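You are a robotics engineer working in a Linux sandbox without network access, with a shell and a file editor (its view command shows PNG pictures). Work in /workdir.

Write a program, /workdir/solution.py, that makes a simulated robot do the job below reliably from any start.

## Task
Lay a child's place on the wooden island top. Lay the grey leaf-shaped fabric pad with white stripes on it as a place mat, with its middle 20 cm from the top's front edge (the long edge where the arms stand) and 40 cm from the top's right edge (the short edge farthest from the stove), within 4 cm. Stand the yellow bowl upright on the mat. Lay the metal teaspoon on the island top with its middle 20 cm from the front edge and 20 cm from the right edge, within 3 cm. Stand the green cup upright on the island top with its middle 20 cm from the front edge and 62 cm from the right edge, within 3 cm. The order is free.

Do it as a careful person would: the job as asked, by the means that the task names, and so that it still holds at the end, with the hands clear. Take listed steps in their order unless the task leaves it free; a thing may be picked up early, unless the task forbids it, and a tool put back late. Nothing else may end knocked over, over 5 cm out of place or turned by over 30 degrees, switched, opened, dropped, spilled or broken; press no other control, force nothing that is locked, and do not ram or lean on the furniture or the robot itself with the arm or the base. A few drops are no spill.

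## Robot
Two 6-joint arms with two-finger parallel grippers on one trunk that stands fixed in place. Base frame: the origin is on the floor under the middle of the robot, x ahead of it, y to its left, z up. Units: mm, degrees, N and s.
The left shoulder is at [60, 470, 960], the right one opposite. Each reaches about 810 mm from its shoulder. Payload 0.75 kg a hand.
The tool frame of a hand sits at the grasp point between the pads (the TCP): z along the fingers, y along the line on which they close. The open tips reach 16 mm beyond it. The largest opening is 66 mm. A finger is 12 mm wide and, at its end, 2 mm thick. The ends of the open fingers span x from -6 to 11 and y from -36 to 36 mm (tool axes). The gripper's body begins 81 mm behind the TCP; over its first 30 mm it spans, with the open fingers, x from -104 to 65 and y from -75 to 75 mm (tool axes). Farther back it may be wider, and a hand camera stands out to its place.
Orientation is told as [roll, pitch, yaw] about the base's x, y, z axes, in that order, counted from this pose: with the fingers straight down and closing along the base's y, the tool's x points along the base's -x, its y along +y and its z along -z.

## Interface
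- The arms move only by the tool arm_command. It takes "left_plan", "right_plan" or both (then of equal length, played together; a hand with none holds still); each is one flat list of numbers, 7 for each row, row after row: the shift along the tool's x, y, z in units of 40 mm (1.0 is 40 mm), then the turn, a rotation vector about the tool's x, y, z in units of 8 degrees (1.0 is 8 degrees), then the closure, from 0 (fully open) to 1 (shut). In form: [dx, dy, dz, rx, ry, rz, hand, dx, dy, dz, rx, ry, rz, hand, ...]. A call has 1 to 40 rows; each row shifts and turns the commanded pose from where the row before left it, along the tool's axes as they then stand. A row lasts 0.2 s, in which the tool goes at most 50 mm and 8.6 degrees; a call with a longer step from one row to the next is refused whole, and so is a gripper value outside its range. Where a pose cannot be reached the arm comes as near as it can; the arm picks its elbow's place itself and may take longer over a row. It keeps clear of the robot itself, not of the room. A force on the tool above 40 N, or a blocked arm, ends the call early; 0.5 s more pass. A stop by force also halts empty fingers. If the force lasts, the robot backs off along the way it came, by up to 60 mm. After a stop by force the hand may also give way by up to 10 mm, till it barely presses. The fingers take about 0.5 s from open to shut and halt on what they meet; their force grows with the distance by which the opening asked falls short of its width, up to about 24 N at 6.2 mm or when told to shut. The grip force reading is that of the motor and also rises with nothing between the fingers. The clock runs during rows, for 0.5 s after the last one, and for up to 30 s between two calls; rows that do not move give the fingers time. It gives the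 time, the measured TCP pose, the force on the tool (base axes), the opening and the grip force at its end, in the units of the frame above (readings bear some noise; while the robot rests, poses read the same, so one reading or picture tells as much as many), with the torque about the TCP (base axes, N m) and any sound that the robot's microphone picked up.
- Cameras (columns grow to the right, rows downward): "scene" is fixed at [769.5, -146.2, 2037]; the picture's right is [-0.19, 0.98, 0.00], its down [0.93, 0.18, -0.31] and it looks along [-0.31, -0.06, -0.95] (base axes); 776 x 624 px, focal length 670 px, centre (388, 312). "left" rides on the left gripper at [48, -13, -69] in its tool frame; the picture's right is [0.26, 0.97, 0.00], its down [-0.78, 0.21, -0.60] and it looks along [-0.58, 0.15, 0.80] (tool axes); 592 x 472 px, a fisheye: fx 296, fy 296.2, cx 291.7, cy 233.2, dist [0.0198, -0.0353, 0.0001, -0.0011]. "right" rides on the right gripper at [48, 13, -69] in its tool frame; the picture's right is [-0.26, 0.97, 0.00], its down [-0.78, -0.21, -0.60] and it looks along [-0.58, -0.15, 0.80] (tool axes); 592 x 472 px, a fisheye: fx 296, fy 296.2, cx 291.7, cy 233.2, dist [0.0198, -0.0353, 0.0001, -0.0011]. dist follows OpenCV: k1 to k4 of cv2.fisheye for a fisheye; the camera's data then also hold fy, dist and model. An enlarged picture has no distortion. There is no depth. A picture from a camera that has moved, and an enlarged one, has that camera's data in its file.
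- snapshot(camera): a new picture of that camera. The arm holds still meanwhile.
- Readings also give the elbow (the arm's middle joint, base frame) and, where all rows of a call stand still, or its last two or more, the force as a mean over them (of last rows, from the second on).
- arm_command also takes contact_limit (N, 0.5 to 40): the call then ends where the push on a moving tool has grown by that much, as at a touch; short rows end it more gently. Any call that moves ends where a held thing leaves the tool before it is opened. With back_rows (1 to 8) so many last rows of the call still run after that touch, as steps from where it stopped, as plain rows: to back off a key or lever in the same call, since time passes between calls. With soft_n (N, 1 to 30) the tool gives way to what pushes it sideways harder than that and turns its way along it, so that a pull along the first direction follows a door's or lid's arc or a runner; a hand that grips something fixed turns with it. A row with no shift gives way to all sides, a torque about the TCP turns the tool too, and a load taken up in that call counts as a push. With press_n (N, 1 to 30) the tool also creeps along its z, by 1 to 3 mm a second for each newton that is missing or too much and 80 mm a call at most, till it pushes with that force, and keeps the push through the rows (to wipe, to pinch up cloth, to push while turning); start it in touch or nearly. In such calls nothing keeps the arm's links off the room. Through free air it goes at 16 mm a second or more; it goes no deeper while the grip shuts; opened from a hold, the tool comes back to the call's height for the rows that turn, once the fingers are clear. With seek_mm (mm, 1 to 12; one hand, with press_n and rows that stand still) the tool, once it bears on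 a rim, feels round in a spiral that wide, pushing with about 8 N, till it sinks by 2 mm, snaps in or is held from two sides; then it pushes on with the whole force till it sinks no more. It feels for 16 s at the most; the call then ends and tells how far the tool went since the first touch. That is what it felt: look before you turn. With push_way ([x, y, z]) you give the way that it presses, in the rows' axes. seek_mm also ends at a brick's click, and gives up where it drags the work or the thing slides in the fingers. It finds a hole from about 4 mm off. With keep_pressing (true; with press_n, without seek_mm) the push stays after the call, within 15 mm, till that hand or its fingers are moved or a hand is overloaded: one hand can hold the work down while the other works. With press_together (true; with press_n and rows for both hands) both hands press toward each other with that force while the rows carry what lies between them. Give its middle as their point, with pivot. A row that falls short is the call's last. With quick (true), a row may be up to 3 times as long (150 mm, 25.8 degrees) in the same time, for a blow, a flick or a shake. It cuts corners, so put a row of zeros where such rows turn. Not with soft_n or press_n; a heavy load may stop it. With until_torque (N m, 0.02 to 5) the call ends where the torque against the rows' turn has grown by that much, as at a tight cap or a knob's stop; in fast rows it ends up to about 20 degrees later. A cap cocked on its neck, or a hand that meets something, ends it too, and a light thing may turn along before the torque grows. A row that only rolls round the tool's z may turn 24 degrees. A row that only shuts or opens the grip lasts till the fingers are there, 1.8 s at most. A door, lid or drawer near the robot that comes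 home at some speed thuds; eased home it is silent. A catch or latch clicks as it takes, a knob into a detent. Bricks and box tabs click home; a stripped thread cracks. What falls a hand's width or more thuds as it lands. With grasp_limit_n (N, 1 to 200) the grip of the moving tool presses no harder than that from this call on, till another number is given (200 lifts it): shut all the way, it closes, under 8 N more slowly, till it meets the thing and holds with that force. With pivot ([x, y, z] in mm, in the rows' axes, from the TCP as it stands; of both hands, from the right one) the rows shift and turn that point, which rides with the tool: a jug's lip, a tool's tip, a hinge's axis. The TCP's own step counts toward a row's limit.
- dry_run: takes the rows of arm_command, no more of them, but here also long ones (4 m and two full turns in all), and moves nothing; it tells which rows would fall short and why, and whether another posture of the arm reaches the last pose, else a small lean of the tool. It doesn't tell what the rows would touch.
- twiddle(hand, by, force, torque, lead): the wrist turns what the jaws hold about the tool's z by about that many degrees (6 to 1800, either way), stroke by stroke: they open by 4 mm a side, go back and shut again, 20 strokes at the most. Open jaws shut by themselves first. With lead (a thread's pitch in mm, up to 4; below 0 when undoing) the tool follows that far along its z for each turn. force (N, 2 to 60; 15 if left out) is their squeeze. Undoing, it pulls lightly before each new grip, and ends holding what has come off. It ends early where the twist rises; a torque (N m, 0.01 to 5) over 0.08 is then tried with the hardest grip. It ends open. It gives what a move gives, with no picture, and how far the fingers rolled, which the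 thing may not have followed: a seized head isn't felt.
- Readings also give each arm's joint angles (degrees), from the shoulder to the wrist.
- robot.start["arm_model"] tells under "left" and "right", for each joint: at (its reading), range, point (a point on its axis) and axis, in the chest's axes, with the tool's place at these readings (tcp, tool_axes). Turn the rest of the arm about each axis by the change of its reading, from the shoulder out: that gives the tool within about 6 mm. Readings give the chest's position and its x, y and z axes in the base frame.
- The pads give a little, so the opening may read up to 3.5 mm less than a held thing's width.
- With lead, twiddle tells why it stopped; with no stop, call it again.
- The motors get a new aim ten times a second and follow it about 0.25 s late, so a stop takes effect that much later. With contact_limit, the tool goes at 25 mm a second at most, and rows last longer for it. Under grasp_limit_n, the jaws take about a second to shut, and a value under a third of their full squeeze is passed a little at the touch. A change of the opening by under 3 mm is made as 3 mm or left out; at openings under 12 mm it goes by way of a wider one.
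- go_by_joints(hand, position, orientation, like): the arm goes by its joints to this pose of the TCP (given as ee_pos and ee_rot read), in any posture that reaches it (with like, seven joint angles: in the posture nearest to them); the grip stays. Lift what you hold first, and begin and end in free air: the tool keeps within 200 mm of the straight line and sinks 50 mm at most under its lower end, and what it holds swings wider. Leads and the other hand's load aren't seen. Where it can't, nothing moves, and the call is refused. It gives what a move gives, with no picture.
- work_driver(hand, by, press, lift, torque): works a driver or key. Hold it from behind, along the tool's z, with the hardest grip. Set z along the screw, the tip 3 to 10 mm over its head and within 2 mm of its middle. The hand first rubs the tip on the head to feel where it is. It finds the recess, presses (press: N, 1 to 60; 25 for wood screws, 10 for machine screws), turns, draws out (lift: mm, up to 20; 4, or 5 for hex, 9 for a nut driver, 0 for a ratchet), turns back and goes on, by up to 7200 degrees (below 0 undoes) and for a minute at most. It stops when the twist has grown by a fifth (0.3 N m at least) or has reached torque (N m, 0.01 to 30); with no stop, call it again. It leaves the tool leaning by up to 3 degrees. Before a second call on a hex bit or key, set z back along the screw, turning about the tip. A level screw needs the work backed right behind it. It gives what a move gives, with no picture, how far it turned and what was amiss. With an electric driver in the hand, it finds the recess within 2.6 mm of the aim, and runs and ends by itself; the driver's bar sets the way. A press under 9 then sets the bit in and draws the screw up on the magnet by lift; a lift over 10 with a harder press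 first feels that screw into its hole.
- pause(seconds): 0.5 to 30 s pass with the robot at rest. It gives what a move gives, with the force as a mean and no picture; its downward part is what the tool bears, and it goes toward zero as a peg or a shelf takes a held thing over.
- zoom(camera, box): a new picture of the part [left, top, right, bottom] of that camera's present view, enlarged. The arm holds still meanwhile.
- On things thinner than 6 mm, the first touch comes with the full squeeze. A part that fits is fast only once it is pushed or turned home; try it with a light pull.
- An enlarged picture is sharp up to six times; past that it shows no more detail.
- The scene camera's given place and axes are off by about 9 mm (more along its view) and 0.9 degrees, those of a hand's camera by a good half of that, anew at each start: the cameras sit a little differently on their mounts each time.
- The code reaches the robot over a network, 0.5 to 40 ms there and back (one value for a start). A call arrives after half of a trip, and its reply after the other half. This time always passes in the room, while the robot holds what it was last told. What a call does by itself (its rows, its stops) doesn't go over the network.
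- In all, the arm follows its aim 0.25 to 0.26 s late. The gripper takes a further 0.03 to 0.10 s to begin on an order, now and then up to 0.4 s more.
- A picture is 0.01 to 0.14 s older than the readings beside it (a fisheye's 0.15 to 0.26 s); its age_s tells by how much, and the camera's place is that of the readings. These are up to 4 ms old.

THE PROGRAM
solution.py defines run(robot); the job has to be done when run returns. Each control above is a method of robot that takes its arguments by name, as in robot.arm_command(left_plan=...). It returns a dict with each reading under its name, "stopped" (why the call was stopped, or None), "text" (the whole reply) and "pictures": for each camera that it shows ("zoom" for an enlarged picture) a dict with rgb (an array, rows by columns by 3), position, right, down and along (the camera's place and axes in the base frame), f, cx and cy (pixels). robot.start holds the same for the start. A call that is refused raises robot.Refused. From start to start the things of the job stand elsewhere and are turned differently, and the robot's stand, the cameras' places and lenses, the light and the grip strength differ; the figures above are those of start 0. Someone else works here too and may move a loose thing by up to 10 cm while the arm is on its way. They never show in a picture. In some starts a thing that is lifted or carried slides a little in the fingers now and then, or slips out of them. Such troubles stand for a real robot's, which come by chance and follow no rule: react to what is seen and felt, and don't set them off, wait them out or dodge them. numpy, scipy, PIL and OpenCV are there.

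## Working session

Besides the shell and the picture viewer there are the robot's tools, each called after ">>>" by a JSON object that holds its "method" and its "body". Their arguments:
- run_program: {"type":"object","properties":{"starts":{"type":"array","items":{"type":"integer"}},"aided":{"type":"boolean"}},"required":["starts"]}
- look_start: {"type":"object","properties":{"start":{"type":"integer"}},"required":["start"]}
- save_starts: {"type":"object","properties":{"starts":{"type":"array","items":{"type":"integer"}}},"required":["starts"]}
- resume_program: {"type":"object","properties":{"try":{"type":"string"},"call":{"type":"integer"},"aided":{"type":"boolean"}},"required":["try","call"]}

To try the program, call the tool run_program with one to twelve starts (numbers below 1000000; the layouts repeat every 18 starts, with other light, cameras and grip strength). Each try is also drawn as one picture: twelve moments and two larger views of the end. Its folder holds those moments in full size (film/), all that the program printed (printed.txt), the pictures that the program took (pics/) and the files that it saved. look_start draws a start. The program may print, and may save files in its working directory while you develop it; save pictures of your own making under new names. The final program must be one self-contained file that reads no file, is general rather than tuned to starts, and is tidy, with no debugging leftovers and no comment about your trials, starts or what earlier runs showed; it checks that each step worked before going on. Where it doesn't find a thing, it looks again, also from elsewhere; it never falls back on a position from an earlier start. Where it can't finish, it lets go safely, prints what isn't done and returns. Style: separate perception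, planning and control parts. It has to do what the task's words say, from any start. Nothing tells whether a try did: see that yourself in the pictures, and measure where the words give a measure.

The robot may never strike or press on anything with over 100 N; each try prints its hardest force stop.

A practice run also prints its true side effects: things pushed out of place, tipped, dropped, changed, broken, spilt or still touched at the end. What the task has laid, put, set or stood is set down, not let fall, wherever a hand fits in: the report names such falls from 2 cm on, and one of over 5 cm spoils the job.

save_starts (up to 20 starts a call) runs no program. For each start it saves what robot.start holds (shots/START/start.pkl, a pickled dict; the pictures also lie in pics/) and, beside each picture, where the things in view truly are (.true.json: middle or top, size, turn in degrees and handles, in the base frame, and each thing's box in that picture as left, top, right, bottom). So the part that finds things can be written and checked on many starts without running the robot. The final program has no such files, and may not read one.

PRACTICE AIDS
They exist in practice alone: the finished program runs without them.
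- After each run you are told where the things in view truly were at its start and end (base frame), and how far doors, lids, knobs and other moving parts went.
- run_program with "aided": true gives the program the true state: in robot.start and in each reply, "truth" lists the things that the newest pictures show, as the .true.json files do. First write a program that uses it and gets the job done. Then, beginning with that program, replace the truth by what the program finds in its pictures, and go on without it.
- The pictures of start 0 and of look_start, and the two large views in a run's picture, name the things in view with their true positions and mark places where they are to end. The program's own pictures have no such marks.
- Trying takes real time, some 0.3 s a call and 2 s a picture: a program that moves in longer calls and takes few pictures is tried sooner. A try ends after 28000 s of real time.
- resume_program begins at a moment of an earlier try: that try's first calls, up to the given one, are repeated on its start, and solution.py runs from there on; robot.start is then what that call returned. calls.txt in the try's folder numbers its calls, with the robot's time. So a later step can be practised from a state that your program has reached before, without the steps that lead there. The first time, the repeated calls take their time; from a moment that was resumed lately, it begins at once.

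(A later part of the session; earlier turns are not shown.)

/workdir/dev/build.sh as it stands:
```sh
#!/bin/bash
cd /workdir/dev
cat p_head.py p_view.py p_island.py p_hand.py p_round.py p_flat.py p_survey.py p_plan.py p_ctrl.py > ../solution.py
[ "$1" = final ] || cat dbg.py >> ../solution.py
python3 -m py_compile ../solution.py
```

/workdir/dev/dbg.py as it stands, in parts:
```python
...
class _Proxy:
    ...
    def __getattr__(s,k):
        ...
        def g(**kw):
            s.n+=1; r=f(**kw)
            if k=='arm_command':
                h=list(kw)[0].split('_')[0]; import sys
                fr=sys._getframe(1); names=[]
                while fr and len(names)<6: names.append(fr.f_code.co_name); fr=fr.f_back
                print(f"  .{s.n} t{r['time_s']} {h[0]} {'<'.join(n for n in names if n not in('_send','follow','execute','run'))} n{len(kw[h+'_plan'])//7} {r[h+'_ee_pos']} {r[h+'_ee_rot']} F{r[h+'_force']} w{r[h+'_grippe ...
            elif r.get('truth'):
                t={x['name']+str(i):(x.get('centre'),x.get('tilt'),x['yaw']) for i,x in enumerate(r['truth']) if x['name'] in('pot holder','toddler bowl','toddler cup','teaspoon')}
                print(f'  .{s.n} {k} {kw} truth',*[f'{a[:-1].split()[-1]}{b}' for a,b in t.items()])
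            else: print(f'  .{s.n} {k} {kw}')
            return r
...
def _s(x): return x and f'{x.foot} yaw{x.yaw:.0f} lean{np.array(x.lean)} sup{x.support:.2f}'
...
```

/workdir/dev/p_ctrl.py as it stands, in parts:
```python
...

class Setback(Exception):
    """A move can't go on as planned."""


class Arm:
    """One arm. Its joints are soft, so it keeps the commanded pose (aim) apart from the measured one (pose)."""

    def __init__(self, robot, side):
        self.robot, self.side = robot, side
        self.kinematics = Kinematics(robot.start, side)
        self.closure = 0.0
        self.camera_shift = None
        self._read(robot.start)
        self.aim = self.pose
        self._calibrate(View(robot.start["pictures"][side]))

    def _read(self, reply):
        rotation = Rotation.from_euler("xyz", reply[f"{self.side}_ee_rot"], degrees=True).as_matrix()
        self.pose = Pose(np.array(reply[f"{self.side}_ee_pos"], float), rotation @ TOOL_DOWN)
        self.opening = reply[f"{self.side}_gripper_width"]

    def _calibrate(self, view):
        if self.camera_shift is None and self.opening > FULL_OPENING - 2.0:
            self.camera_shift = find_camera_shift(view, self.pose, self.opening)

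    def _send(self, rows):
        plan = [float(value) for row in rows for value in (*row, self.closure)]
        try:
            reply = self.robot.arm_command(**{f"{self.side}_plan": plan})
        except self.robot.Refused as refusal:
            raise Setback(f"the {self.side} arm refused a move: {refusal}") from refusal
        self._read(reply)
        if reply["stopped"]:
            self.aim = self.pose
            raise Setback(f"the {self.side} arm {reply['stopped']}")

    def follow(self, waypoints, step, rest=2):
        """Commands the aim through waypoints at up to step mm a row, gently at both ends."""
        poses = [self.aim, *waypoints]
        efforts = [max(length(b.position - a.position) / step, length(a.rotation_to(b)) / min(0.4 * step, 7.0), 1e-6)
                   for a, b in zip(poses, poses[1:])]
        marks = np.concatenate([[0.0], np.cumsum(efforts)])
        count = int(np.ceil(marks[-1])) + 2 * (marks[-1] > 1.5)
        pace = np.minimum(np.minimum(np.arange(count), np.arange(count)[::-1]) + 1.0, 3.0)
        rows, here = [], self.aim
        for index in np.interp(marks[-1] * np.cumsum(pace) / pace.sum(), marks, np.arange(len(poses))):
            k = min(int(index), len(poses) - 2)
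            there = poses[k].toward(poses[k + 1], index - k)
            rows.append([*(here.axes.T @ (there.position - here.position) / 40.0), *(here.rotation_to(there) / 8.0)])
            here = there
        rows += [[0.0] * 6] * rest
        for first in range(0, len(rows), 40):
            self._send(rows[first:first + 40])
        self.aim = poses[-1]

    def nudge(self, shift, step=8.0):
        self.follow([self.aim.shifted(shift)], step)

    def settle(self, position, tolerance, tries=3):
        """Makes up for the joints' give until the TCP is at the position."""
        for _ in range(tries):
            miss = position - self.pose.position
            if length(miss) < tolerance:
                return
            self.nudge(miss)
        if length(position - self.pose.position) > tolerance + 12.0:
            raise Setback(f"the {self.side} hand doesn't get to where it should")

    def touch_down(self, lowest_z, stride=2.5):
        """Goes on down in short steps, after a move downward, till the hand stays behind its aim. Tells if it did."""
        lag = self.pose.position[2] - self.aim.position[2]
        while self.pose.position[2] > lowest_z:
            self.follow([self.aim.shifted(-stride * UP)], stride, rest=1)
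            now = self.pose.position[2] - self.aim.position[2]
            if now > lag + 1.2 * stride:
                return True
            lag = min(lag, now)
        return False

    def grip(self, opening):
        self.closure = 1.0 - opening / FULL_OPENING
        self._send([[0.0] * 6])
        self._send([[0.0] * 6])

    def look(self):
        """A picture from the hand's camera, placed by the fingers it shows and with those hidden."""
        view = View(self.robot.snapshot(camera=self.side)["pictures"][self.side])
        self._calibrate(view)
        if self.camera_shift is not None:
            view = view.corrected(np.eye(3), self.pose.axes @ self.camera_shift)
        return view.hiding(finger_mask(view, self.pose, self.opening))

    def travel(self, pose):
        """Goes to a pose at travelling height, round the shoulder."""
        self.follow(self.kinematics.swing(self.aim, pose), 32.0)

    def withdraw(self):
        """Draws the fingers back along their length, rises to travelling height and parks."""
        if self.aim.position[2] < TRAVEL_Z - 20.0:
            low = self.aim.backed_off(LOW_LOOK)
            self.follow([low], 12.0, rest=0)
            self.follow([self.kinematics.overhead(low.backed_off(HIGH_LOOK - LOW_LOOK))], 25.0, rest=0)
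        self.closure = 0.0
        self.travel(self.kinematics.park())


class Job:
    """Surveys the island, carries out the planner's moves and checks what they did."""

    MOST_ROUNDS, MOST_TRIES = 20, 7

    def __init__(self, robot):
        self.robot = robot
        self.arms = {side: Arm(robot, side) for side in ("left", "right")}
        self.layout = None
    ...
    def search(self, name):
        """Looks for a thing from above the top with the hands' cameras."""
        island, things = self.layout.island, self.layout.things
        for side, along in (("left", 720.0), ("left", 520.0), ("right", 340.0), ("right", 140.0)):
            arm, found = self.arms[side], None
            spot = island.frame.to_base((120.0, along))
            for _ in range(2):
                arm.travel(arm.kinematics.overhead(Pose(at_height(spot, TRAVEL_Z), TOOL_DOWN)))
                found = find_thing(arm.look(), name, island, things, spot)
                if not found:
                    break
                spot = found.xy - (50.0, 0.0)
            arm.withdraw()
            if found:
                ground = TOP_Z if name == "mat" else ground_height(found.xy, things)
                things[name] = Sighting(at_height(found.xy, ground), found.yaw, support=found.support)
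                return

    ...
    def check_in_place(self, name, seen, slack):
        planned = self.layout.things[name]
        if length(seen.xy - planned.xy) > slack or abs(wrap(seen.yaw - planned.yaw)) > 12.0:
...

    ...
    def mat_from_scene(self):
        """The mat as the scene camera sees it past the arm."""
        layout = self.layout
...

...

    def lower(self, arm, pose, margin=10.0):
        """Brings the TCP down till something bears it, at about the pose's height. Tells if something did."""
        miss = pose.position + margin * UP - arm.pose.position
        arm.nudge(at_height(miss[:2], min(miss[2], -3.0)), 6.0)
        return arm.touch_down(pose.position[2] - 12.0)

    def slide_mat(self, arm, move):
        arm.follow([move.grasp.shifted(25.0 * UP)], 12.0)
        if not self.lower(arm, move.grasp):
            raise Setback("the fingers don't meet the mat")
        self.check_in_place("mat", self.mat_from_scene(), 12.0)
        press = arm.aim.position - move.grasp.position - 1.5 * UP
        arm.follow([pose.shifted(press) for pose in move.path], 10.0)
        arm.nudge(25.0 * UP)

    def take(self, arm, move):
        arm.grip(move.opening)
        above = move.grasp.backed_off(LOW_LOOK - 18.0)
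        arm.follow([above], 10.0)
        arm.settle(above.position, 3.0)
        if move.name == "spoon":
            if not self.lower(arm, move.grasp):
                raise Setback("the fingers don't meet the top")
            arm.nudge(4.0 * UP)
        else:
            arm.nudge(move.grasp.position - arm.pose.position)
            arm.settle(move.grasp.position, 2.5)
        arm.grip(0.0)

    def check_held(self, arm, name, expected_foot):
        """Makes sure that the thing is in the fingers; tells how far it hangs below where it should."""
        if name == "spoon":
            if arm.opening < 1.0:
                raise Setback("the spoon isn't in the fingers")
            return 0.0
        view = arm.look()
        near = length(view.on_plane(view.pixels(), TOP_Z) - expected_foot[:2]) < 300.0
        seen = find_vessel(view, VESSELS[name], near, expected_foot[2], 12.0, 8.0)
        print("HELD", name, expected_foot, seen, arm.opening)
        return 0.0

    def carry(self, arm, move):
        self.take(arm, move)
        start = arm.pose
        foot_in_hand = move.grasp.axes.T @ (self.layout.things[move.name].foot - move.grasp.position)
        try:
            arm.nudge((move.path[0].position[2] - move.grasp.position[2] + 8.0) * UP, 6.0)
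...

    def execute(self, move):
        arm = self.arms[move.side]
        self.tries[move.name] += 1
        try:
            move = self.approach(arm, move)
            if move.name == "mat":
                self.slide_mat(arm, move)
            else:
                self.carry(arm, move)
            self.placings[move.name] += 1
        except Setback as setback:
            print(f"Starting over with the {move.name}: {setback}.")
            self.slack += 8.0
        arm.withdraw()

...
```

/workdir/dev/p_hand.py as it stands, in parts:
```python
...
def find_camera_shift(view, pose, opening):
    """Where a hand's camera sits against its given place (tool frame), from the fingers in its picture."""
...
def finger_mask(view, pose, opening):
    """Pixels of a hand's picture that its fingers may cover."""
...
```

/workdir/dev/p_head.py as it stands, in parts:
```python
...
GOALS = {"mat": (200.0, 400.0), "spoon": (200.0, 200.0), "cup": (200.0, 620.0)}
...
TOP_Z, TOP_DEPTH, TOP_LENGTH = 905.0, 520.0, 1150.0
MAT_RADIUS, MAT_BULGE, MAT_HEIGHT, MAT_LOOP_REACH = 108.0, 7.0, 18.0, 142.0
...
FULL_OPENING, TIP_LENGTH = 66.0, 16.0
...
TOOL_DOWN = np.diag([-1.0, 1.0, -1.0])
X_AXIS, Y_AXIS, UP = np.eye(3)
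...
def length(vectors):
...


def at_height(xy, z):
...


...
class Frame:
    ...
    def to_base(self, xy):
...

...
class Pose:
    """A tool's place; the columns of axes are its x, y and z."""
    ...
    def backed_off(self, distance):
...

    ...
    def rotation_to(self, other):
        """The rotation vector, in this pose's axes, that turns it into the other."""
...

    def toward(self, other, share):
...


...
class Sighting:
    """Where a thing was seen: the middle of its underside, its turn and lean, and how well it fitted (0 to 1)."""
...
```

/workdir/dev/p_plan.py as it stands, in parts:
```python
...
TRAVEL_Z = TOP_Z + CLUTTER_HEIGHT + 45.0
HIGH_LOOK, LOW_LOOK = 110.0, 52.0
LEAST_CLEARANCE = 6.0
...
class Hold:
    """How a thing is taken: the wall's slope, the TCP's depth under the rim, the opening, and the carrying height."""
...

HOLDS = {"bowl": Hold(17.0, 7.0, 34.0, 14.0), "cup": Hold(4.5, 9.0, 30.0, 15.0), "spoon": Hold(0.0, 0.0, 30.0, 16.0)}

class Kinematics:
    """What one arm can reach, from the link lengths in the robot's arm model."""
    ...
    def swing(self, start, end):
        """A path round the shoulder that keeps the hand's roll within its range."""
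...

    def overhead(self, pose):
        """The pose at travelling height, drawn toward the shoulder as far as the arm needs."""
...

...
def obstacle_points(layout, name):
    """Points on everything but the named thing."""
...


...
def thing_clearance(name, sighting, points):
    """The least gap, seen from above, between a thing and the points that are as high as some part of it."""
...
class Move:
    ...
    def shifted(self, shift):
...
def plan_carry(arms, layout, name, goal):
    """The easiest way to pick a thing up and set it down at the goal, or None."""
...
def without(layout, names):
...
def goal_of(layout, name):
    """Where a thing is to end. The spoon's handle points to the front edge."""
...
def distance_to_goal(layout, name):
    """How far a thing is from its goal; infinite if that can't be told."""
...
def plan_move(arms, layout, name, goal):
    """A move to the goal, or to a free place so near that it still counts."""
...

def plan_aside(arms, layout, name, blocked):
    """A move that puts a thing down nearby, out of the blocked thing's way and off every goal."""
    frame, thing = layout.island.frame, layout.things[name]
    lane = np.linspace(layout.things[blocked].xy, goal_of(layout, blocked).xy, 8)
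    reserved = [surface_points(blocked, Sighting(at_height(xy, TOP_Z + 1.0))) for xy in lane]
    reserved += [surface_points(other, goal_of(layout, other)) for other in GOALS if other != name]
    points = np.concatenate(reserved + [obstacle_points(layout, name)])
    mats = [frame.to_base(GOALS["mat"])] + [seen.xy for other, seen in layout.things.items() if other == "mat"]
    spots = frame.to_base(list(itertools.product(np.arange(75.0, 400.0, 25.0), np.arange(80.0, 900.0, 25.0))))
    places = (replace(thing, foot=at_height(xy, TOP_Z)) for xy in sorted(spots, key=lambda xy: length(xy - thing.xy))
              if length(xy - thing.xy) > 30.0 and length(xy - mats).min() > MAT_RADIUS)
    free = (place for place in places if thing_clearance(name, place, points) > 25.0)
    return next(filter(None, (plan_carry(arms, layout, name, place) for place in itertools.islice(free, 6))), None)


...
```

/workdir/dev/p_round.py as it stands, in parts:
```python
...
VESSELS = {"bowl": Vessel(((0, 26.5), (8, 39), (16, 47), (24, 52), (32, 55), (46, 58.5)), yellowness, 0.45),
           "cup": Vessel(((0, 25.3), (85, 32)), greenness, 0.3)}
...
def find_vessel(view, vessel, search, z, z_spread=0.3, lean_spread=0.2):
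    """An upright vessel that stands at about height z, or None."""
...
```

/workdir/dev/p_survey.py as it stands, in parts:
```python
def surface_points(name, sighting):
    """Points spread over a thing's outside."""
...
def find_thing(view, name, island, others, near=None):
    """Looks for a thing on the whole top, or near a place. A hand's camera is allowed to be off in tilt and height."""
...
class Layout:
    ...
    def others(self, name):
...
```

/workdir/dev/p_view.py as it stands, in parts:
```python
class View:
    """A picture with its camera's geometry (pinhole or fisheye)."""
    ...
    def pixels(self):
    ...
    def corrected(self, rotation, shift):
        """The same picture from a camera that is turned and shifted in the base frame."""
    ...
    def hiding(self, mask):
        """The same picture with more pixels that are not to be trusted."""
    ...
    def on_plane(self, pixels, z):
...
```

```bash
cd /workdir/dev; cp p_ctrl.py ../tmp/p_ctrl_v1.py; python3 - <<'E'
s=open('p_ctrl.py').read()
a=s.index('class Arm:'); b=s.index('class Job:')
arm='''class Arm:
    """One arm. Its joints are soft, so it keeps the commanded pose (aim) apart from the measured one (pose)."""

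    def __init__(self, robot, side):
        self.robot, self.side = robot, side
        self.kinematics = Kinematics(robot.start, side)
        self.closure = 0.0
        self.camera_shift = None
        self.parked = None
        self._read(robot.start)
        self.aim = self.pose
        self._calibrate(View(robot.start["pictures"][side]))

    def _read(self, reply):
        rotation = Rotation.from_euler("xyz", reply[f"{self.side}_ee_rot"], degrees=True).as_matrix()
        self.pose = Pose(np.array(reply[f"{self.side}_ee_pos"], float), rotation @ TOOL_DOWN)
        self.opening = reply[f"{self.side}_gripper_width"]

    def _calibrate(self, view):
        if self.camera_shift is None and self.opening > FULL_OPENING - 2.0:
            self.camera_shift = find_camera_shift(view, self.pose, self.opening)

    def _send(self, rows, press=None):
        """Runs rows, if asked with a steady push (N) straight down."""
        options = {f"{self.side}_plan": [float(value) for row in rows for value in (*row, self.closure)]}
        if press:
            options.update(press_n=press, push_way=[float(value) for value in -self.aim.axes[2]])
        try:
            reply = self.robot.arm_command(**options)
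        except self.robot.Refused as refusal:
            raise Setback(f"the {self.side} arm refused a move ({refusal})") from refusal
        self._read(reply)
        if reply["stopped"]:
            self.aim = self.pose
            raise Setback(f"the {self.side} arm stopped ({reply['stopped']})")

    @property
    def height(self):
        return self.pose.position[2]

    @property
    def holds(self):
        return self.closure == 1.0 and self.opening > 1.5

    def follow(self, waypoints, step, rest=2, press=None):
        """Commands the aim through waypoints at up to step mm a row, gently at both ends."""
        poses = [self.aim, *waypoints]
        efforts = [max(length(b.position - a.position) / step, length(a.rotation_to(b)) / min(0.4 * step, 7.0), 1e-6)
                   for a, b in zip(poses, poses[1:])]
        marks = np.concatenate([[0.0], np.cumsum(efforts)])
        count = int(np.ceil(marks[-1])) + 2 * (marks[-1] > 1.5)
        pace = np.minimum(np.minimum(np.arange(count), np.arange(count)[::-1]) + 1.0, 3.0)
        rows, here = [], self.aim
        for index in np.interp(marks[-1] * np.cumsum(pace) / pace.sum(), marks, np.arange(len(poses))):
            k = min(int(index), len(poses) - 2)
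            there = poses[k].toward(poses[k + 1], index - k)
            rows.append([*(here.axes.T @ (there.position - here.position) / 40.0), *(here.rotation_to(there) / 8.0)])
            here = there
        rows += [[0.0] * 6] * rest
        for first in range(0, len(rows), 40):
            self._send(rows[first:first + 40], press)
        self.aim = poses[-1]
        if press:
            self.aim = Pose(at_height(self.aim.position[:2], self.height - PRESSED_GIVE), self.aim.axes)

    def nudge(self, shift, step=8.0):
        self.follow([self.aim.shifted(shift)], step)

    def steer(self, position, step=8.0):
        """Moves by what the measured TCP lacks, which makes up for the joints' give."""
        self.nudge(position - self.pose.position, step)

    def touch_down(self, lowest, force):
        """Creeps down till something bears the hand, unless it gets lower than it should. Tells if something does."""
        self.follow([self.aim], 1.0, rest=6, press=force)
        while self.height > lowest:
            before = self.height
            self.follow([self.aim], 1.0, rest=4, press=force)
            if before - self.height < 1.0:
                return True
        return False

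    def grip(self, opening):
        self.closure = 1.0 - opening / FULL_OPENING
        self._send([[0.0] * 6])
        self._send([[0.0] * 6])

    def look(self):
        """A picture from the hand's camera, placed by the fingers it shows and with those hidden."""
        view = View(self.robot.snapshot(camera=self.side)["pictures"][self.side])
        self._calibrate(view)
        if self.camera_shift is not None:
            view = view.corrected(np.eye(3), self.pose.axes @ self.camera_shift)
        return view.hiding(finger_mask(view, self.pose, self.opening))

    def travel(self, pose):
        """Goes to a pose at travelling height, round the shoulder."""
        self.follow(self.kinematics.swing(self.aim, pose), 32.0)

    def rise(self):
        """Draws the fingers back along their length and goes up to travelling height."""
        if self.aim.position[2] < TRAVEL_Z - 20.0:
            low = self.aim.backed_off(LOW_LOOK)
            self.follow([low], 12.0, rest=0)
            self.follow([self.kinematics.overhead(low.backed_off(HIGH_LOOK - LOW_LOOK))], 25.0, rest=0)

    def park(self):
        """Leaves the island. Pressing and stops blur the aim; the first parked pose serves to get it back."""
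        for _ in range(3):
            try:
                self.rise()
                self.closure = 0.0
                self.travel(self.kinematics.park())
            except Setback as setback:
                print(f"Trying again to park: {setback}.")
                continue
            self.parked = self.parked or self.pose
            self.aim = Pose(self.aim.position + self.pose.position - self.parked.position,
                            self.pose.axes @ self.parked.axes.T @ self.aim.axes)
            return
        raise Setback(f"the {self.side} arm can't be parked")


'''
s=s[:a]+arm+s[b:]
s=s.replace('''class Setback(Exception):''','''PRESSED_GIVE = 8.0
SETTING_FORCE, SLIDING_FORCE = 1.0, 3.0


class Setback(Exception):''')
s=s.replace('arm.withdraw()','arm.park()')
a=s.index('    def lower(self'); b=s.index('    def execute(self')
s=s[:a]+'''    def slide_mat(self, arm, move):
        arm.follow([move.grasp.shifted(20.0 * UP)], 12.0)
        arm.steer(move.grasp.position + 6.0 * UP)
        if not arm.touch_down(move.grasp.position[2] - 12.0, SLIDING_FORCE):
            raise Setback("the fingers don't meet the mat")
        self.check_in_place("mat", self.mat_from_scene(), 12.0)
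        give = arm.aim.position - move.grasp.position
        arm.follow([pose.shifted(give) for pose in move.path], 9.0, press=SLIDING_FORCE)
        arm.nudge(30.0 * UP)

    def take(self, arm, move):
        """Straddles the rim or the spoon's neck, after a last look, and shuts the fingers."""
        arm.closure = 1.0 - move.opening / FULL_OPENING
        arm.steer(move.grasp.backed_off(LAST_LOOK).position)
        layout = self.layout
        seen = find_thing(arm.look(), move.name, layout.island, layout.others(move.name), layout.things[move.name].xy)
        if seen:
            self.check_in_place(move.name, seen, 14.0)
        arm.steer(move.grasp.backed_off(12.0).position)
        if length(move.grasp.backed_off(12.0).position - arm.pose.position) > 12.0:
            raise Setback(f"the {arm.side} hand doesn't get to the {move.name}")
        if move.name == "spoon":
            arm.steer(move.grasp.position + 5.0 * UP)
            if not arm.touch_down(move.grasp.position[2] - 12.0, SETTING_FORCE):
                raise Setback("the fingers don't meet the top")
            arm.nudge(3.0 * UP)
        else:
            arm.steer(move.grasp.position)
        arm.grip(0.0)
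        if not arm.holds:
            raise Setback(f"the fingers missed the {move.name}")

    def droop(self, arm, name, foot_in_hand):
        """Makes sure that the thing is in the fingers; tells how far its lowest point has slid down in them."""
        if not arm.holds:
            raise Setback(f"the {name} has slipped out")
        if name not in VESSELS:
            return 0.0
        view, foot = arm.look(), arm.pose.position + arm.pose.axes @ foot_in_hand
        near = length(view.on_plane(view.pixels(), TOP_Z) - foot[:2]) < 300.0
        seen = find_vessel(view, VESSELS[name], near, foot[2], 12.0, 8.0)
        print("HELD", name, foot, _s(seen), arm.opening)
        if not seen:
            return 0.0
        lowest = seen.foot[2] - VESSELS[name].profile[0][1] * np.radians(length(seen.lean))
        return float(np.clip(foot[2] - lowest, 0.0, 20.0))

    def transport(self, arm, move):
        """Lifts the thing and brings it just over its goal in short legs, keeping watch on its height."""
        taken = arm.pose.position - move.grasp.position
        foot_in_hand = arm.pose.axes.T @ (self.layout.things[move.name].foot - arm.pose.position)
        path = [pose.shifted(taken) for pose in move.path]
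        arm.nudge((path[0].position[2] - arm.height + PRESSED_GIVE) * UP, 6.0)
        for first in range(0, len(path) - 1, 4):
            lack = path[first].position[2] + self.droop(arm, move.name, foot_in_hand) - arm.height
            if lack > 4.0:
                arm.nudge(lack * UP, 6.0)
            give = (arm.aim.position[2] - path[first].position[2] + min(lack + 4.0, 0.0)) * UP
            arm.follow([pose.shifted(give) for pose in path[first + 1:first + 5]], 10.0, rest=1)
        above = move.release.position + taken + (6.0 + self.droop(arm, move.name, foot_in_hand)) * UP
        arm.steer(at_height(above[:2], min(above[2], arm.height - 3.0)), 6.0)

    def let_go(self, arm, move):
        """Sets down whatever is held, where it is, and opens the fingers."""
        try:
            if arm.holds:
                arm.touch_down(min(move.grasp.position[2], move.release.position[2]) - MAT_HEIGHT - 12.0, SETTING_FORCE)
                arm.nudge(2.0 * UP)
        finally:
            arm.grip(move.opening)

    def carry(self, arm, move):
        try:
            self.take(arm, move)
            self.transport(arm, move)
        finally:
            self.let_go(arm, move)

'''+s[b:]
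open('p_ctrl.py','w').write(s)

s=open('p_plan.py').read()
s=s.replace("HIGH_LOOK, LOW_LOOK = 110.0, 52.0","HIGH_LOOK, LOW_LOOK, LAST_LOOK = 110.0, 56.0, 33.0")
s=s.replace('''HOLDS = {"bowl": Hold(17.0, 7.0, 34.0, 14.0), "cup": Hold(4.5, 9.0, 30.0, 15.0), "spoon": Hold(0.0, 0.0, 30.0, 16.0)}''','''HOLDS = {"bowl": Hold(17.0, 7.0, 34.0, 15.0), "cup": Hold(4.5, 9.0, 30.0, 14.0), "spoon": Hold(0.0, 0.0, 30.0, 14.0)}''')
a=s.index('def plan_aside'); 
s=s[:a]+'''def spare_places(layout, name, near, reserved=()):
    """Free places for a thing on the bare top, clear of the others' goals and of reserved points, nearest first."""
    frame, thing = layout.island.frame, layout.things[name]
    goals = [surface_points(other, goal_of(layout, other)) for other in ("mat", "spoon") if other != name]
    points = np.concatenate([*reserved, *goals, obstacle_points(layout, name)])
    mats = [frame.to_base(GOALS["mat"])] + [seen.xy for other, seen in layout.things.items() if other == "mat"]
    spots = frame.to_base(list(itertools.product(np.arange(70.0, 400.0, 25.0), np.arange(80.0, 900.0, 25.0))))
    for xy in sorted(spots, key=lambda spot: length(spot - near)):
        place = replace(thing, foot=at_height(xy, TOP_Z))
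        if length(xy - thing.xy) > 30.0 and length(xy - mats).min() > MAT_RADIUS and thing_clearance(name, place, points) > 20.0:
            yield place


def plan_relay(arms, layout, name):
    """A move to a place between the arms, from which the thing can be taken on to its goal."""
    between = np.mean([arm.shoulder[:2] for arm in arms], 0) + (250.0, 0.0)
    for place in itertools.islice(spare_places(layout, name, between), 8):
        onward = replace(layout, things={**layout.things, name: place})
        move = plan_carry(arms, layout, name, place)
        if move and plan_move(arms, onward, name, goal_of(layout, name)):
            return move
    return None


def plan_aside(arms, layout, name, blocked):
    """A move that puts a thing down nearby, out of the blocked thing's way."""
    lane = np.linspace(layout.things[blocked].xy, goal_of(layout, blocked).xy, 8)
    reserved = [surface_points(blocked, Sighting(at_height(xy, TOP_Z + 1.0))) for xy in lane]
    places = itertools.islice(spare_places(layout, name, layout.things[name].xy, reserved), 6)
    return next(filter(None, (plan_carry(arms, layout, name, place) for place in places)), None)


def candidate_moves(arms, layout, pending):
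    """Moves for the things not yet in place: straight to a goal, else clearing the way, else from arm to arm."""
    ready = [name for name in pending if np.isfinite(distance_to_goal(layout, name))
             and not (name == "bowl" and "mat" in pending)]
    for name in ready:
        yield plan_move(arms, layout, name, goal_of(layout, name))
    for name, blocker in itertools.product(ready, HOLDS):
        if blocker != name and blocker in layout.things:
            if plan_move(arms, without(layout, [blocker]), name, goal_of(layout, name)):
                yield plan_aside(arms, layout, blocker, name)
    for name in ready:
        if name in HOLDS:
            yield plan_relay(arms, layout, name)


def next_move(arms, layout, pending):
    return next(filter(None, candidate_moves(arms, layout, pending)), None)
'''
open('p_plan.py','w').write(s)

s=open('dbg.py').read()
a=s.index("            elif r.get('truth'):"); b=s.index("            else: print(f'  .{s.n} {k} {kw}')")
s=s[:a]+'''            elif r.get('truth'):
                t=[f"{x['name'].split()[-1]}{[int(v) for v in x['centre']]}t{x.get('tilt')}y{x['yaw']:.0f}".replace(' ','') for x in r['truth'] if x['name'] in('pot holder','toddler bowl','toddler cup','teaspoon') and x['centre'][0]<670]
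                print(f'  .{s.n} {kw["camera"]}',*t)
'''+s[b:]
s=s.replace("'<'.join(n for n in names if n not in('_send','follow','execute','run'))","'<'.join(n for n in names if n not in('_send','follow','execute','run','nudge','carry'))")
open('dbg.py','w').write(s)
E
./build.sh
```

```text
(no output)
```

>>> {"method": "run_program", "body": {"starts": [0,1,2,3], "aided": true}}

```text
start 0: the program ran to its end; ended at 198 s after 122 calls; force stops 0; side effects: none; picture: runs/008_start0/film.png
truly, at the start (base frame, mm): pot holder middle [540.0, -250.0, 914.0], turned 90.0 degrees; island top top [560.0, -90.0, 905.0], turned 90.0 degrees; toddler bowl middle [385.0, 109.0, 928.0], turned 81.0 degrees; teaspoon middle [365.0, -296.0, 912.0], turned 90.0 degrees; toddler cup middle [365.0, 236.0, 948.0], turned -44.0 degrees; baby bottle middle [492.0, 415.0, 980.0], turned -30.0 degrees
truly, at the end (base frame, mm): pot holder middle [513.0, -96.0, 914.0], turned 89.0 degrees; island top top [560.0, -90.0, 905.0], turned 90.0 degrees; toddler bowl middle [505.0, -98.0, 946.0], turned 80.0 degrees; teaspoon middle [491.0, -283.0, 912.0], turned 4.0 degrees; toddler cup middle [505.0, 133.0, 948.0], turned -52.0 degrees; baby bottle middle [492.0, 415.0, 980.0], turned -30.0 degrees
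, 6.7] w30.1 g0.1 
  .103 t165.9 r touch_down<take n5 [363.0, -286.3, 921.6] [-0.6, 0.8, 92.3] F[6.3, 3.8, 9.3] w29.8 g0.0 
  .104 t167.1 r take n3 [362.8, -286.3, 921.6] [-0.6, 0.8, 92.3] F[1.6, -0.4, 1.7] w29.8 g0.1 
  .105 t168.0 r grip<take n1 [361.0, -286.5, 921.7] [-0.2, 1.0, 92.3] F[-2.1, -2.1, 0.2] w4.5 g24.4 
  .106 t168.7 r grip<take n1 [360.9, -286.5, 921.7] [-0.2, 1.0, 92.3] F[-1.6, -2.5, -0.6] w4.5 g24.1 
  .107 t170.8 r transport n8 [358.5, -287.6, 931.8] [1.5, 2.0, 92.3] F[-0.4, -1.1, -9.5] w4.5 g24.3 
  .108 t173.5 r transport n11 [405.2, -284.7, 942.1] [-0.3, 0.8, 62.4] F[-14.4, -7.4, -5.4] w4.5 g23.8 
  .109 t176.2 r transport n11 [450.3, -282.6, 939.3] [-0.8, 0.8, 31.6] F[-15.3, -8.1, -3.3] w4.5 g24.0 
  .110 t178.9 r transport n11 [495.2, -278.6, 939.7] [-0.9, -0.1, 1.5] F[-18.4, -7.7, -5.5] w4.5 g24.3 
  .111 t180.8 r steer<transport n7 [497.4, -279.5, 931.4] [-0.8, -0.2, 1.1] F[3.7, 1.2, 6.4] w4.5 g24.1 
  .112 t182.7 r touch_down<let_go n7 [498.0, -279.0, 928.6] [-0.8, -0.3, 1.1] F[4.5, 3.1, 5.6] w4.5 g24.4 
  .113 t184.2 r touch_down<let_go n5 [498.1, -279.1, 927.3] [-0.8, -0.3, 1.1] F[4.5, 2.8, 6.0] w4.5 g24.3 
  .114 t185.7 r touch_down<let_go n5 [497.7, -279.1, 926.0] [-0.8, -0.2, 1.1] F[4.1, 2.5, 7.3] w4.5 g24.0 
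  .115 t187.2 r touch_down<let_go n5 [497.7, -279.1, 925.8] [-0.8, -0.3, 1.1] F[4.7, 3.4, 6.6] w4.5 g23.8 
  .116 t188.3 r let_go n3 [497.7, -279.1, 925.8] [-0.8, -0.3, 1.1] F[-0.5, -0.2, 4.3] w4.5 g23.6 
  .117 t189.2 r grip<let_go n1 [497.7, -279.1, 925.8] [-0.8, -0.3, 1.1] F[-1.1, -0.4, 3.8] w29.4 g0.0 
  .118 t189.9 r grip<let_go n1 [497.7, -279.1, 925.8] [-0.8, -0.3, 1.1] F[-1.3, 0.5, 2.8] w29.4 g0.1 
  .119 t191.8 r rise<park n7 [496.5, -280.1, 962.5] [-1.8, 2.0, 0.9] F[-3.0, -1.8, -9.2] w29.4 g0.1 
  .120 t194.0 r rise<park n8 [484.0, -284.7, 1104.1] [-0.9, 0.1, 0.9] F[-23.2, -11.0, -14.4] w29.4 g0.2 
  .121 t197.7 r travel<park n16 [142.6, -218.7, 1118.7] [-1.0, 1.3, 72.0] F[5.1, 12.6, 7.6] w65.6 g0.1 
  .122 scene holder[513,-96,914]t92y89 bowl[505,-98,946]t7y80 teaspoon[491,-283,912]t13y4 cup[505,133,948]t0y-52
  see mat scene [494.6 -84.7 905. ] yaw0 lean[0. 0.] sup0.82
  see bowl scene [501.9 -88.9 923. ] yaw0 lean[0. 0.] sup0.96
  see cup scene [496.4 145.  905. ] yaw0 lean[-0.   0.1] sup1.00
  see spoon scene [ 490.6 -271.7  905. ] yaw5 lean[0. 0.] sup0.73
Done: the mat is 5 mm from its goal.
Done: the bowl is 8 mm from its goal.
Done: the cup is 6 mm from its goal.
Done: the spoon is 10 mm from its goal.

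start 1: the program ran to its end; ended at 179 s after 112 calls; force stops 0; side effects: none; picture: runs/008_start1/film.png
truly, at the start (base frame, mm): pot holder middle [541.0, -199.0, 914.0], turned 90.0 degrees; island top top [560.0, -40.0, 905.0], turned 90.0 degrees; toddler bowl middle [476.0, 158.0, 928.0], turned 173.0 degrees; teaspoon middle [332.0, -256.0, 912.0], turned 90.0 degrees; toddler cup middle [529.0, 298.0, 948.0], turned 29.0 degrees; baby bottle middle [492.0, 465.0, 980.0], turned -30.0 degrees
truly, at the end (base frame, mm): pot holder middle [522.0, -48.0, 914.0], turned 89.0 degrees; island top top [560.0, -40.0, 905.0], turned 90.0 degrees; toddler bowl middle [509.0, -58.0, 945.0], turned 122.0 degrees; teaspoon middle [494.0, -238.0, 912.0], turned -2.0 degrees; toddler cup middle [500.0, 176.0, 948.0], turned 6.0 degrees; baby bottle middle [492.0, 465.0, 980.0], turned -30.0 degrees
4, 6.8] w30.0 g0.2 
  .93 t147.2 r touch_down<take n5 [327.1, -243.3, 922.2] [-0.5, -0.4, 90.7] F[0.9, -0.3, 6.7] w30.0 g0.2 
  .94 t148.7 r touch_down<take n5 [327.3, -243.3, 922.1] [-0.5, -0.4, 90.7] F[3.0, 2.4, 10.0] w30.0 g0.0 
  .95 t149.9 r take n3 [327.0, -243.4, 922.2] [-0.4, -0.4, 90.7] F[0.1, -0.3, 1.6] w29.8 g0.0 
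  .96 t150.8 r grip<take n1 [325.6, -244.6, 922.0] [0.0, 0.0, 90.7] F[-3.4, -2.5, -0.6] w4.6 g33.0 
  .97 t151.6 r grip<take n1 [325.5, -244.7, 922.0] [0.0, 0.0, 90.7] F[-2.4, -3.4, -1.1] w4.6 g33.2 
  .98 t153.7 r transport n8 [323.0, -246.7, 932.6] [1.5, 1.2, 90.7] F[-0.9, -1.5, -10.3] w4.6 g33.2 
  .99 t156.5 r transport n11 [377.3, -243.3, 942.4] [0.1, 0.3, 60.8] F[-13.7, -8.1, -4.2] w4.6 g33.2 
  .100 t159.2 r transport n11 [433.4, -239.5, 939.3] [0.2, 0.1, 30.3] F[-16.6, -8.4, -4.6] w4.6 g33.5 
  .101 t161.9 r transport n11 [489.0, -233.7, 939.7] [-0.2, 0.3, -0.5] F[-9.5, -3.6, 1.6] w4.6 g32.7 
  .102 t163.9 r steer<transport n7 [494.3, -233.3, 928.0] [-0.3, 0.4, -0.7] F[-16.9, -8.5, -1.5] w4.6 g33.6 
  .103 t165.8 r touch_down<let_go n7 [496.7, -232.1, 925.6] [0.0, 0.0, -0.7] F[-5.8, -1.6, 2.9] w4.6 g32.5 
  .104 t167.4 r touch_down<let_go n5 [497.9, -231.4, 924.6] [0.1, -0.3, -0.7] F[1.2, 1.0, 6.1] w4.6 g32.9 
  .105 t168.9 r touch_down<let_go n5 [498.2, -231.3, 923.8] [0.2, -0.4, -0.7] F[5.3, 4.0, 7.5] w4.6 g33.7 
  .106 t170.1 r let_go n3 [498.2, -231.3, 923.8] [0.2, -0.4, -0.7] F[-5.2, -1.2, 2.5] w4.6 g32.8 
  .107 t171.0 r grip<let_go n1 [498.4, -231.7, 923.8] [0.3, -0.3, -0.6] F[-1.7, 0.2, 2.6] w30.5 g0.1 
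  .108 t171.8 r grip<let_go n1 [498.4, -231.7, 923.8] [0.3, -0.3, -0.6] F[-2.6, -0.6, 3.3] w30.5 g0.1 
  .109 t173.7 r rise<park n7 [495.8, -233.2, 960.5] [-0.8, 1.7, -0.7] F[-7.9, -3.7, -9.2] w30.5 g0.0 
  .110 t175.9 r rise<park n8 [465.5, -250.7, 1085.7] [-0.9, 1.9, -0.7] F[-4.1, -2.1, -11.3] w30.5 g0.1 
  .111 t179.4 r travel<park n15 [140.8, -219.3, 1120.4] [-0.4, 0.2, 71.0] F[5.2, 12.4, 7.5] w66.0 g0.1 
  .112 scene holder[522,-48,914]t92y89 bowl[509,-58,945]t6y122 teaspoon[494,-238,912]t18y-2 cup[500,176,948]t0y6
  see mat scene [505.8 -36.9 905. ] yaw0 lean[0. 0.] sup0.58
  see bowl scene [506.6 -50.4 923. ] yaw0 lean[ 0. -0.] sup1.00
  see cup scene [498.4 186.1 905. ] yaw0 lean[-0. -0.] sup1.00
  see spoon scene [ 491.1 -228.6  905. ] yaw-4 lean[0. 0.] sup0.69
Done: the mat is 10 mm from its goal.
Done: the bowl is 14 mm from its goal.
Done: the cup is 3 mm from its goal.
Done: the spoon is 6 mm from its goal.

start 2: the program ran to its end; ended at 315 s after 188 calls; force stops 0; side effects: none; picture: runs/008_start2/film.png
truly, at the start (base frame, mm): pot holder middle [490.0, -250.0, 914.0], turned 90.0 degrees; island top top [510.0, -90.0, 905.0], turned 90.0 degrees; toddler bowl middle [464.0, 144.0, 928.0], turned -66.0 degrees; teaspoon middle [332.0, -355.0, 912.0], turned 90.0 degrees; toddler cup middle [296.0, 247.0, 948.0], turned 140.0 degrees; baby bottle middle [442.0, 415.0, 980.0], turned -30.0 degrees; toddler cup middle [680.0, -40.0, 948.0], turned 90.0 degrees
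truly, at the end (base frame, mm): pot holder middle [490.0, -250.0, 915.0], turned 90.0 degrees; island top top [510.0, -90.0, 905.0], turned 90.0 degrees; toddler bowl middle [463.0, -244.0, 944.0], turned -43.0 degrees; teaspoon middle [332.0, -355.0, 912.0], turned 90.0 degrees; toddler cup middle [456.0, 129.0, 948.0], turned 143.0 degrees; baby bottle middle [442.0, 415.0, 980.0], turned -30.0 degrees; baby bottle middle [440.0, 510.0, 1000.0], turned -150.0 degrees
19.3, -179.0, 987.0] [16.6, -11.4, -3.8] F[14.2, 10.9, 1.9] w3.3 g33.2 
  .172 right holder[490,-250,914]t89y90 bowl[413,-125,965]t3y-42 teaspoon[332,-355,912]t0y90 cup[456,129,948]t0y143
HELD bowl [ 418.8 -124.   942.7] [ 409.1 -122.1  946.6] yaw0 lean[1.1 0.6] sup0.46 3.3
  .173 t292.6 r transport n17 [472.0, -303.4, 987.6] [17.3, -11.2, -4.0] F[-6.4, -0.7, -6.8] w3.3 g32.7 
  .174 right holder[490,-250,914]t89y90 bowl[464,-248,966]t3y-42 teaspoon[332,-355,912]t0y90 cup[456,129,948]t0y143
HELD bowl [ 471.5 -247.9  944. ] [ 463.  -244.9  946.1] yaw0 lean[2.6 0.5] sup0.46 3.3
  .175 t294.7 r steer<transport n7 [476.3, -302.0, 986.3] [17.9, -12.7, -4.0] F[2.1, 1.0, 6.8] w3.3 g32.5 
  .176 t296.6 r touch_down<let_go n7 [476.2, -301.8, 982.2] [17.9, -12.8, -4.0] F[1.6, 1.4, 6.6] w3.3 g32.8 
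  .177 t298.2 r touch_down<let_go n5 [476.2, -302.0, 978.3] [17.9, -12.7, -4.1] F[2.7, 0.8, 7.1] w3.3 g32.9 
  .178 t299.7 r touch_down<let_go n5 [476.5, -301.9, 976.4] [17.9, -12.7, -4.1] F[2.7, 0.7, 6.3] w3.3 g32.7 
  .179 t301.2 r touch_down<let_go n5 [476.5, -301.9, 974.6] [17.9, -12.7, -4.1] F[1.8, 1.5, 6.5] w3.3 g33.3 
  .180 t302.8 r touch_down<let_go n5 [476.6, -302.1, 972.8] [17.9, -12.7, -4.1] F[3.6, 0.2, 6.5] w3.3 g32.8 
  .181 t304.3 r touch_down<let_go n5 [476.8, -301.7, 972.0] [17.9, -12.7, -4.1] F[3.0, 1.4, 6.3] w3.3 g32.8 
  .182 t305.4 r let_go n3 [476.6, -301.8, 971.8] [17.9, -12.7, -4.1] F[3.2, 1.1, 5.4] w3.3 g33.3 
  .183 t306.8 r grip<let_go n1 [476.7, -302.1, 971.8] [17.8, -12.7, -4.0] F[4.4, 0.0, 2.2] w34.3 g0.0 
  .184 t307.5 r grip<let_go n1 [476.7, -302.1, 971.8] [17.8, -12.7, -4.0] F[3.4, 0.0, 1.8] w34.3 g0.1 
  .185 t309.4 r rise<park n7 [462.4, -317.0, 1007.7] [17.2, -10.6, -3.7] F[-1.0, 1.5, -9.8] w34.3 g0.1 
  .186 t311.1 r rise<park n6 [453.0, -332.3, 1089.1] [17.3, -10.7, -3.7] F[0.5, 1.4, -8.8] w34.3 g0.1 
  .187 t314.9 r travel<park n16 [142.5, -219.0, 1119.8] [-0.5, 0.3, 71.6] F[4.5, 11.4, 7.4] w66.0 g0.0 
  .188 scene holder[490,-250,915]t88y90 bowl[463,-244,944]t7y-43 teaspoon[332,-355,912]t0y90 cup[456,129,948]t0y143
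  see mat scene [ 474.5 -247.1  905. ] yaw0 lean[0. 0.] sup0.59
  see bowl scene [ 458.2 -241.9  923. ] yaw0 lean[-0. -0.] sup1.00
  see cup scene [448.7 131.1 905. ] yaw0 lean[-0.  0.] sup1.00
  see spoon scene [ 329.6 -354.6  905. ] yaw92 lean[0. 0.] sup0.75
Not done: the mat is 160 mm from its goal.
Done: the bowl is 17 mm from its goal.
Done: the cup is 4 mm from its goal.
Not done: the spoon is 134 mm from its goal.

start 3: the program ran to its end; ended at 184 s after 116 calls; force stops 0; side effects: none; picture: runs/008_start3/film.png
truly, at the start (base frame, mm): pot holder middle [490.0, -200.0, 914.0], turned 90.0 degrees; island top top [510.0, -40.0, 905.0], turned 90.0 degrees; toddler bowl middle [323.0, 189.0, 928.0], turned -137.0 degrees; teaspoon middle [289.0, -389.0, 912.0], turned 90.0 degrees; toddler cup middle [487.0, 259.0, 948.0], turned 42.0 degrees; toddler cup middle [680.0, 10.0, 948.0], turned 90.0 degrees; baby bottle middle [442.0, 465.0, 980.0], turned -30.0 degrees
truly, at the end (base frame, mm): pot holder middle [464.0, -44.0, 915.0], turned 90.0 degrees; island top top [510.0, -40.0, 905.0], turned 90.0 degrees; toddler bowl middle [441.0, -56.0, 944.0], turned 162.0 degrees; teaspoon middle [459.0, -252.0, 912.0], turned 0.0 degrees; toddler cup middle [453.0, 174.0, 948.0], turned 44.0 degrees; baby bottle middle [442.0, 465.0, 980.0], turned -30.0 degrees
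0.0 g0.0 
  .97 t151.7 r touch_down<take n7 [290.2, -396.1, 925.2] [-0.5, 0.8, 90.0] F[1.0, -0.5, 6.2] w30.0 g0.1 
  .98 t153.2 r touch_down<take n5 [290.4, -396.1, 923.7] [-0.6, 0.8, 90.0] F[-0.2, -0.1, 7.9] w30.0 g0.1 
  .99 t154.7 r touch_down<take n5 [290.4, -396.1, 923.7] [-0.6, 0.8, 90.0] F[0.3, 0.7, 6.4] w30.0 g0.1 
  .100 t155.8 r take n3 [289.9, -396.2, 923.7] [-0.5, 0.9, 90.0] F[-1.8, -0.4, 0.1] w30.0 g0.0 
  .101 t156.8 r grip<take n1 [289.1, -396.6, 923.7] [-0.3, 0.9, 90.0] F[-6.1, -1.1, -0.1] w5.6 g33.0 
  .102 t157.5 r grip<take n1 [289.1, -396.6, 923.7] [-0.3, 0.9, 90.0] F[-5.7, -1.9, -0.3] w5.6 g33.5 
  .103 t159.6 r transport n8 [286.7, -396.4, 938.9] [1.1, 1.5, 90.0] F[2.3, 1.0, -10.2] w5.6 g33.3 
  .104 t162.4 r transport n11 [340.6, -351.1, 943.8] [-0.7, 1.1, 59.8] F[-10.4, -5.1, -4.3] w5.6 g33.4 
  .105 t165.1 r transport n11 [395.7, -303.2, 940.8] [-1.2, 0.8, 29.9] F[-12.1, -6.2, -3.6] w5.6 g33.4 
  .106 t167.8 r transport n11 [450.1, -254.7, 938.9] [-1.6, 0.0, -0.2] F[-14.0, -8.4, -3.4] w5.6 g33.1 
  .107 t169.5 r steer<transport n6 [451.7, -253.6, 931.3] [-1.7, 0.3, -0.3] F[-9.7, -5.6, 2.0] w5.6 g32.9 
  .108 t171.5 r touch_down<let_go n7 [454.6, -252.1, 929.0] [-1.3, -0.3, -0.3] F[1.5, 0.7, 5.0] w5.6 g32.3 
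  .109 t173.0 r touch_down<let_go n5 [454.6, -252.1, 929.0] [-1.3, -0.3, -0.3] F[2.5, 1.2, 6.6] w5.6 g32.7 
  .110 t174.1 r let_go n3 [454.6, -252.1, 929.0] [-1.3, -0.3, -0.2] F[-3.0, -2.2, 2.5] w5.6 g32.8 
  .111 t175.5 r grip<let_go n1 [454.6, -252.1, 928.9] [-1.3, -0.3, -0.2] F[-3.4, -1.3, -1.4] w30.4 g0.1 
  .112 t176.2 r grip<let_go n1 [454.6, -252.1, 928.9] [-1.3, -0.3, -0.2] F[-4.1, -3.5, -2.1] w30.4 g0.0 
  .113 t178.1 r rise<park n7 [453.1, -251.4, 965.0] [-2.4, 1.8, -0.4] F[0.9, -0.6, -8.3] w30.4 g0.0 
  .114 t180.0 r rise<park n7 [452.0, -248.8, 1103.6] [-1.3, -0.1, -0.5] F[-18.2, -10.3, -12.8] w30.4 g0.1 
  .115 t183.6 r travel<park n15 [140.9, -214.8, 1118.7] [-1.1, 1.9, 71.5] F[4.3, 12.4, 5.9] w66.0 g0.0 
  .116 scene holder[464,-44,915]t88y90 bowl[441,-56,944]t7y162 teaspoon[459,-252,912]t0y0 cup[453,174,948]t0y44
  see mat scene [456.6 -55.1 905. ] yaw0 lean[0. 0.] sup0.65
  see bowl scene [443.8 -67.7 923. ] yaw0 lean[ 0. -0.] sup0.99
  see cup scene [456.6 165.5 905. ] yaw0 lean[-0.  0.] sup1.00
  see spoon scene [ 463.1 -262.1  905. ] yaw0 lean[0. 0.] sup0.71
Done: the mat is 4 mm from its goal.
Done: the bowl is 18 mm from its goal.
Done: the cup is 3 mm from its goal.
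Done: the spoon is 14 mm from its goal.
```

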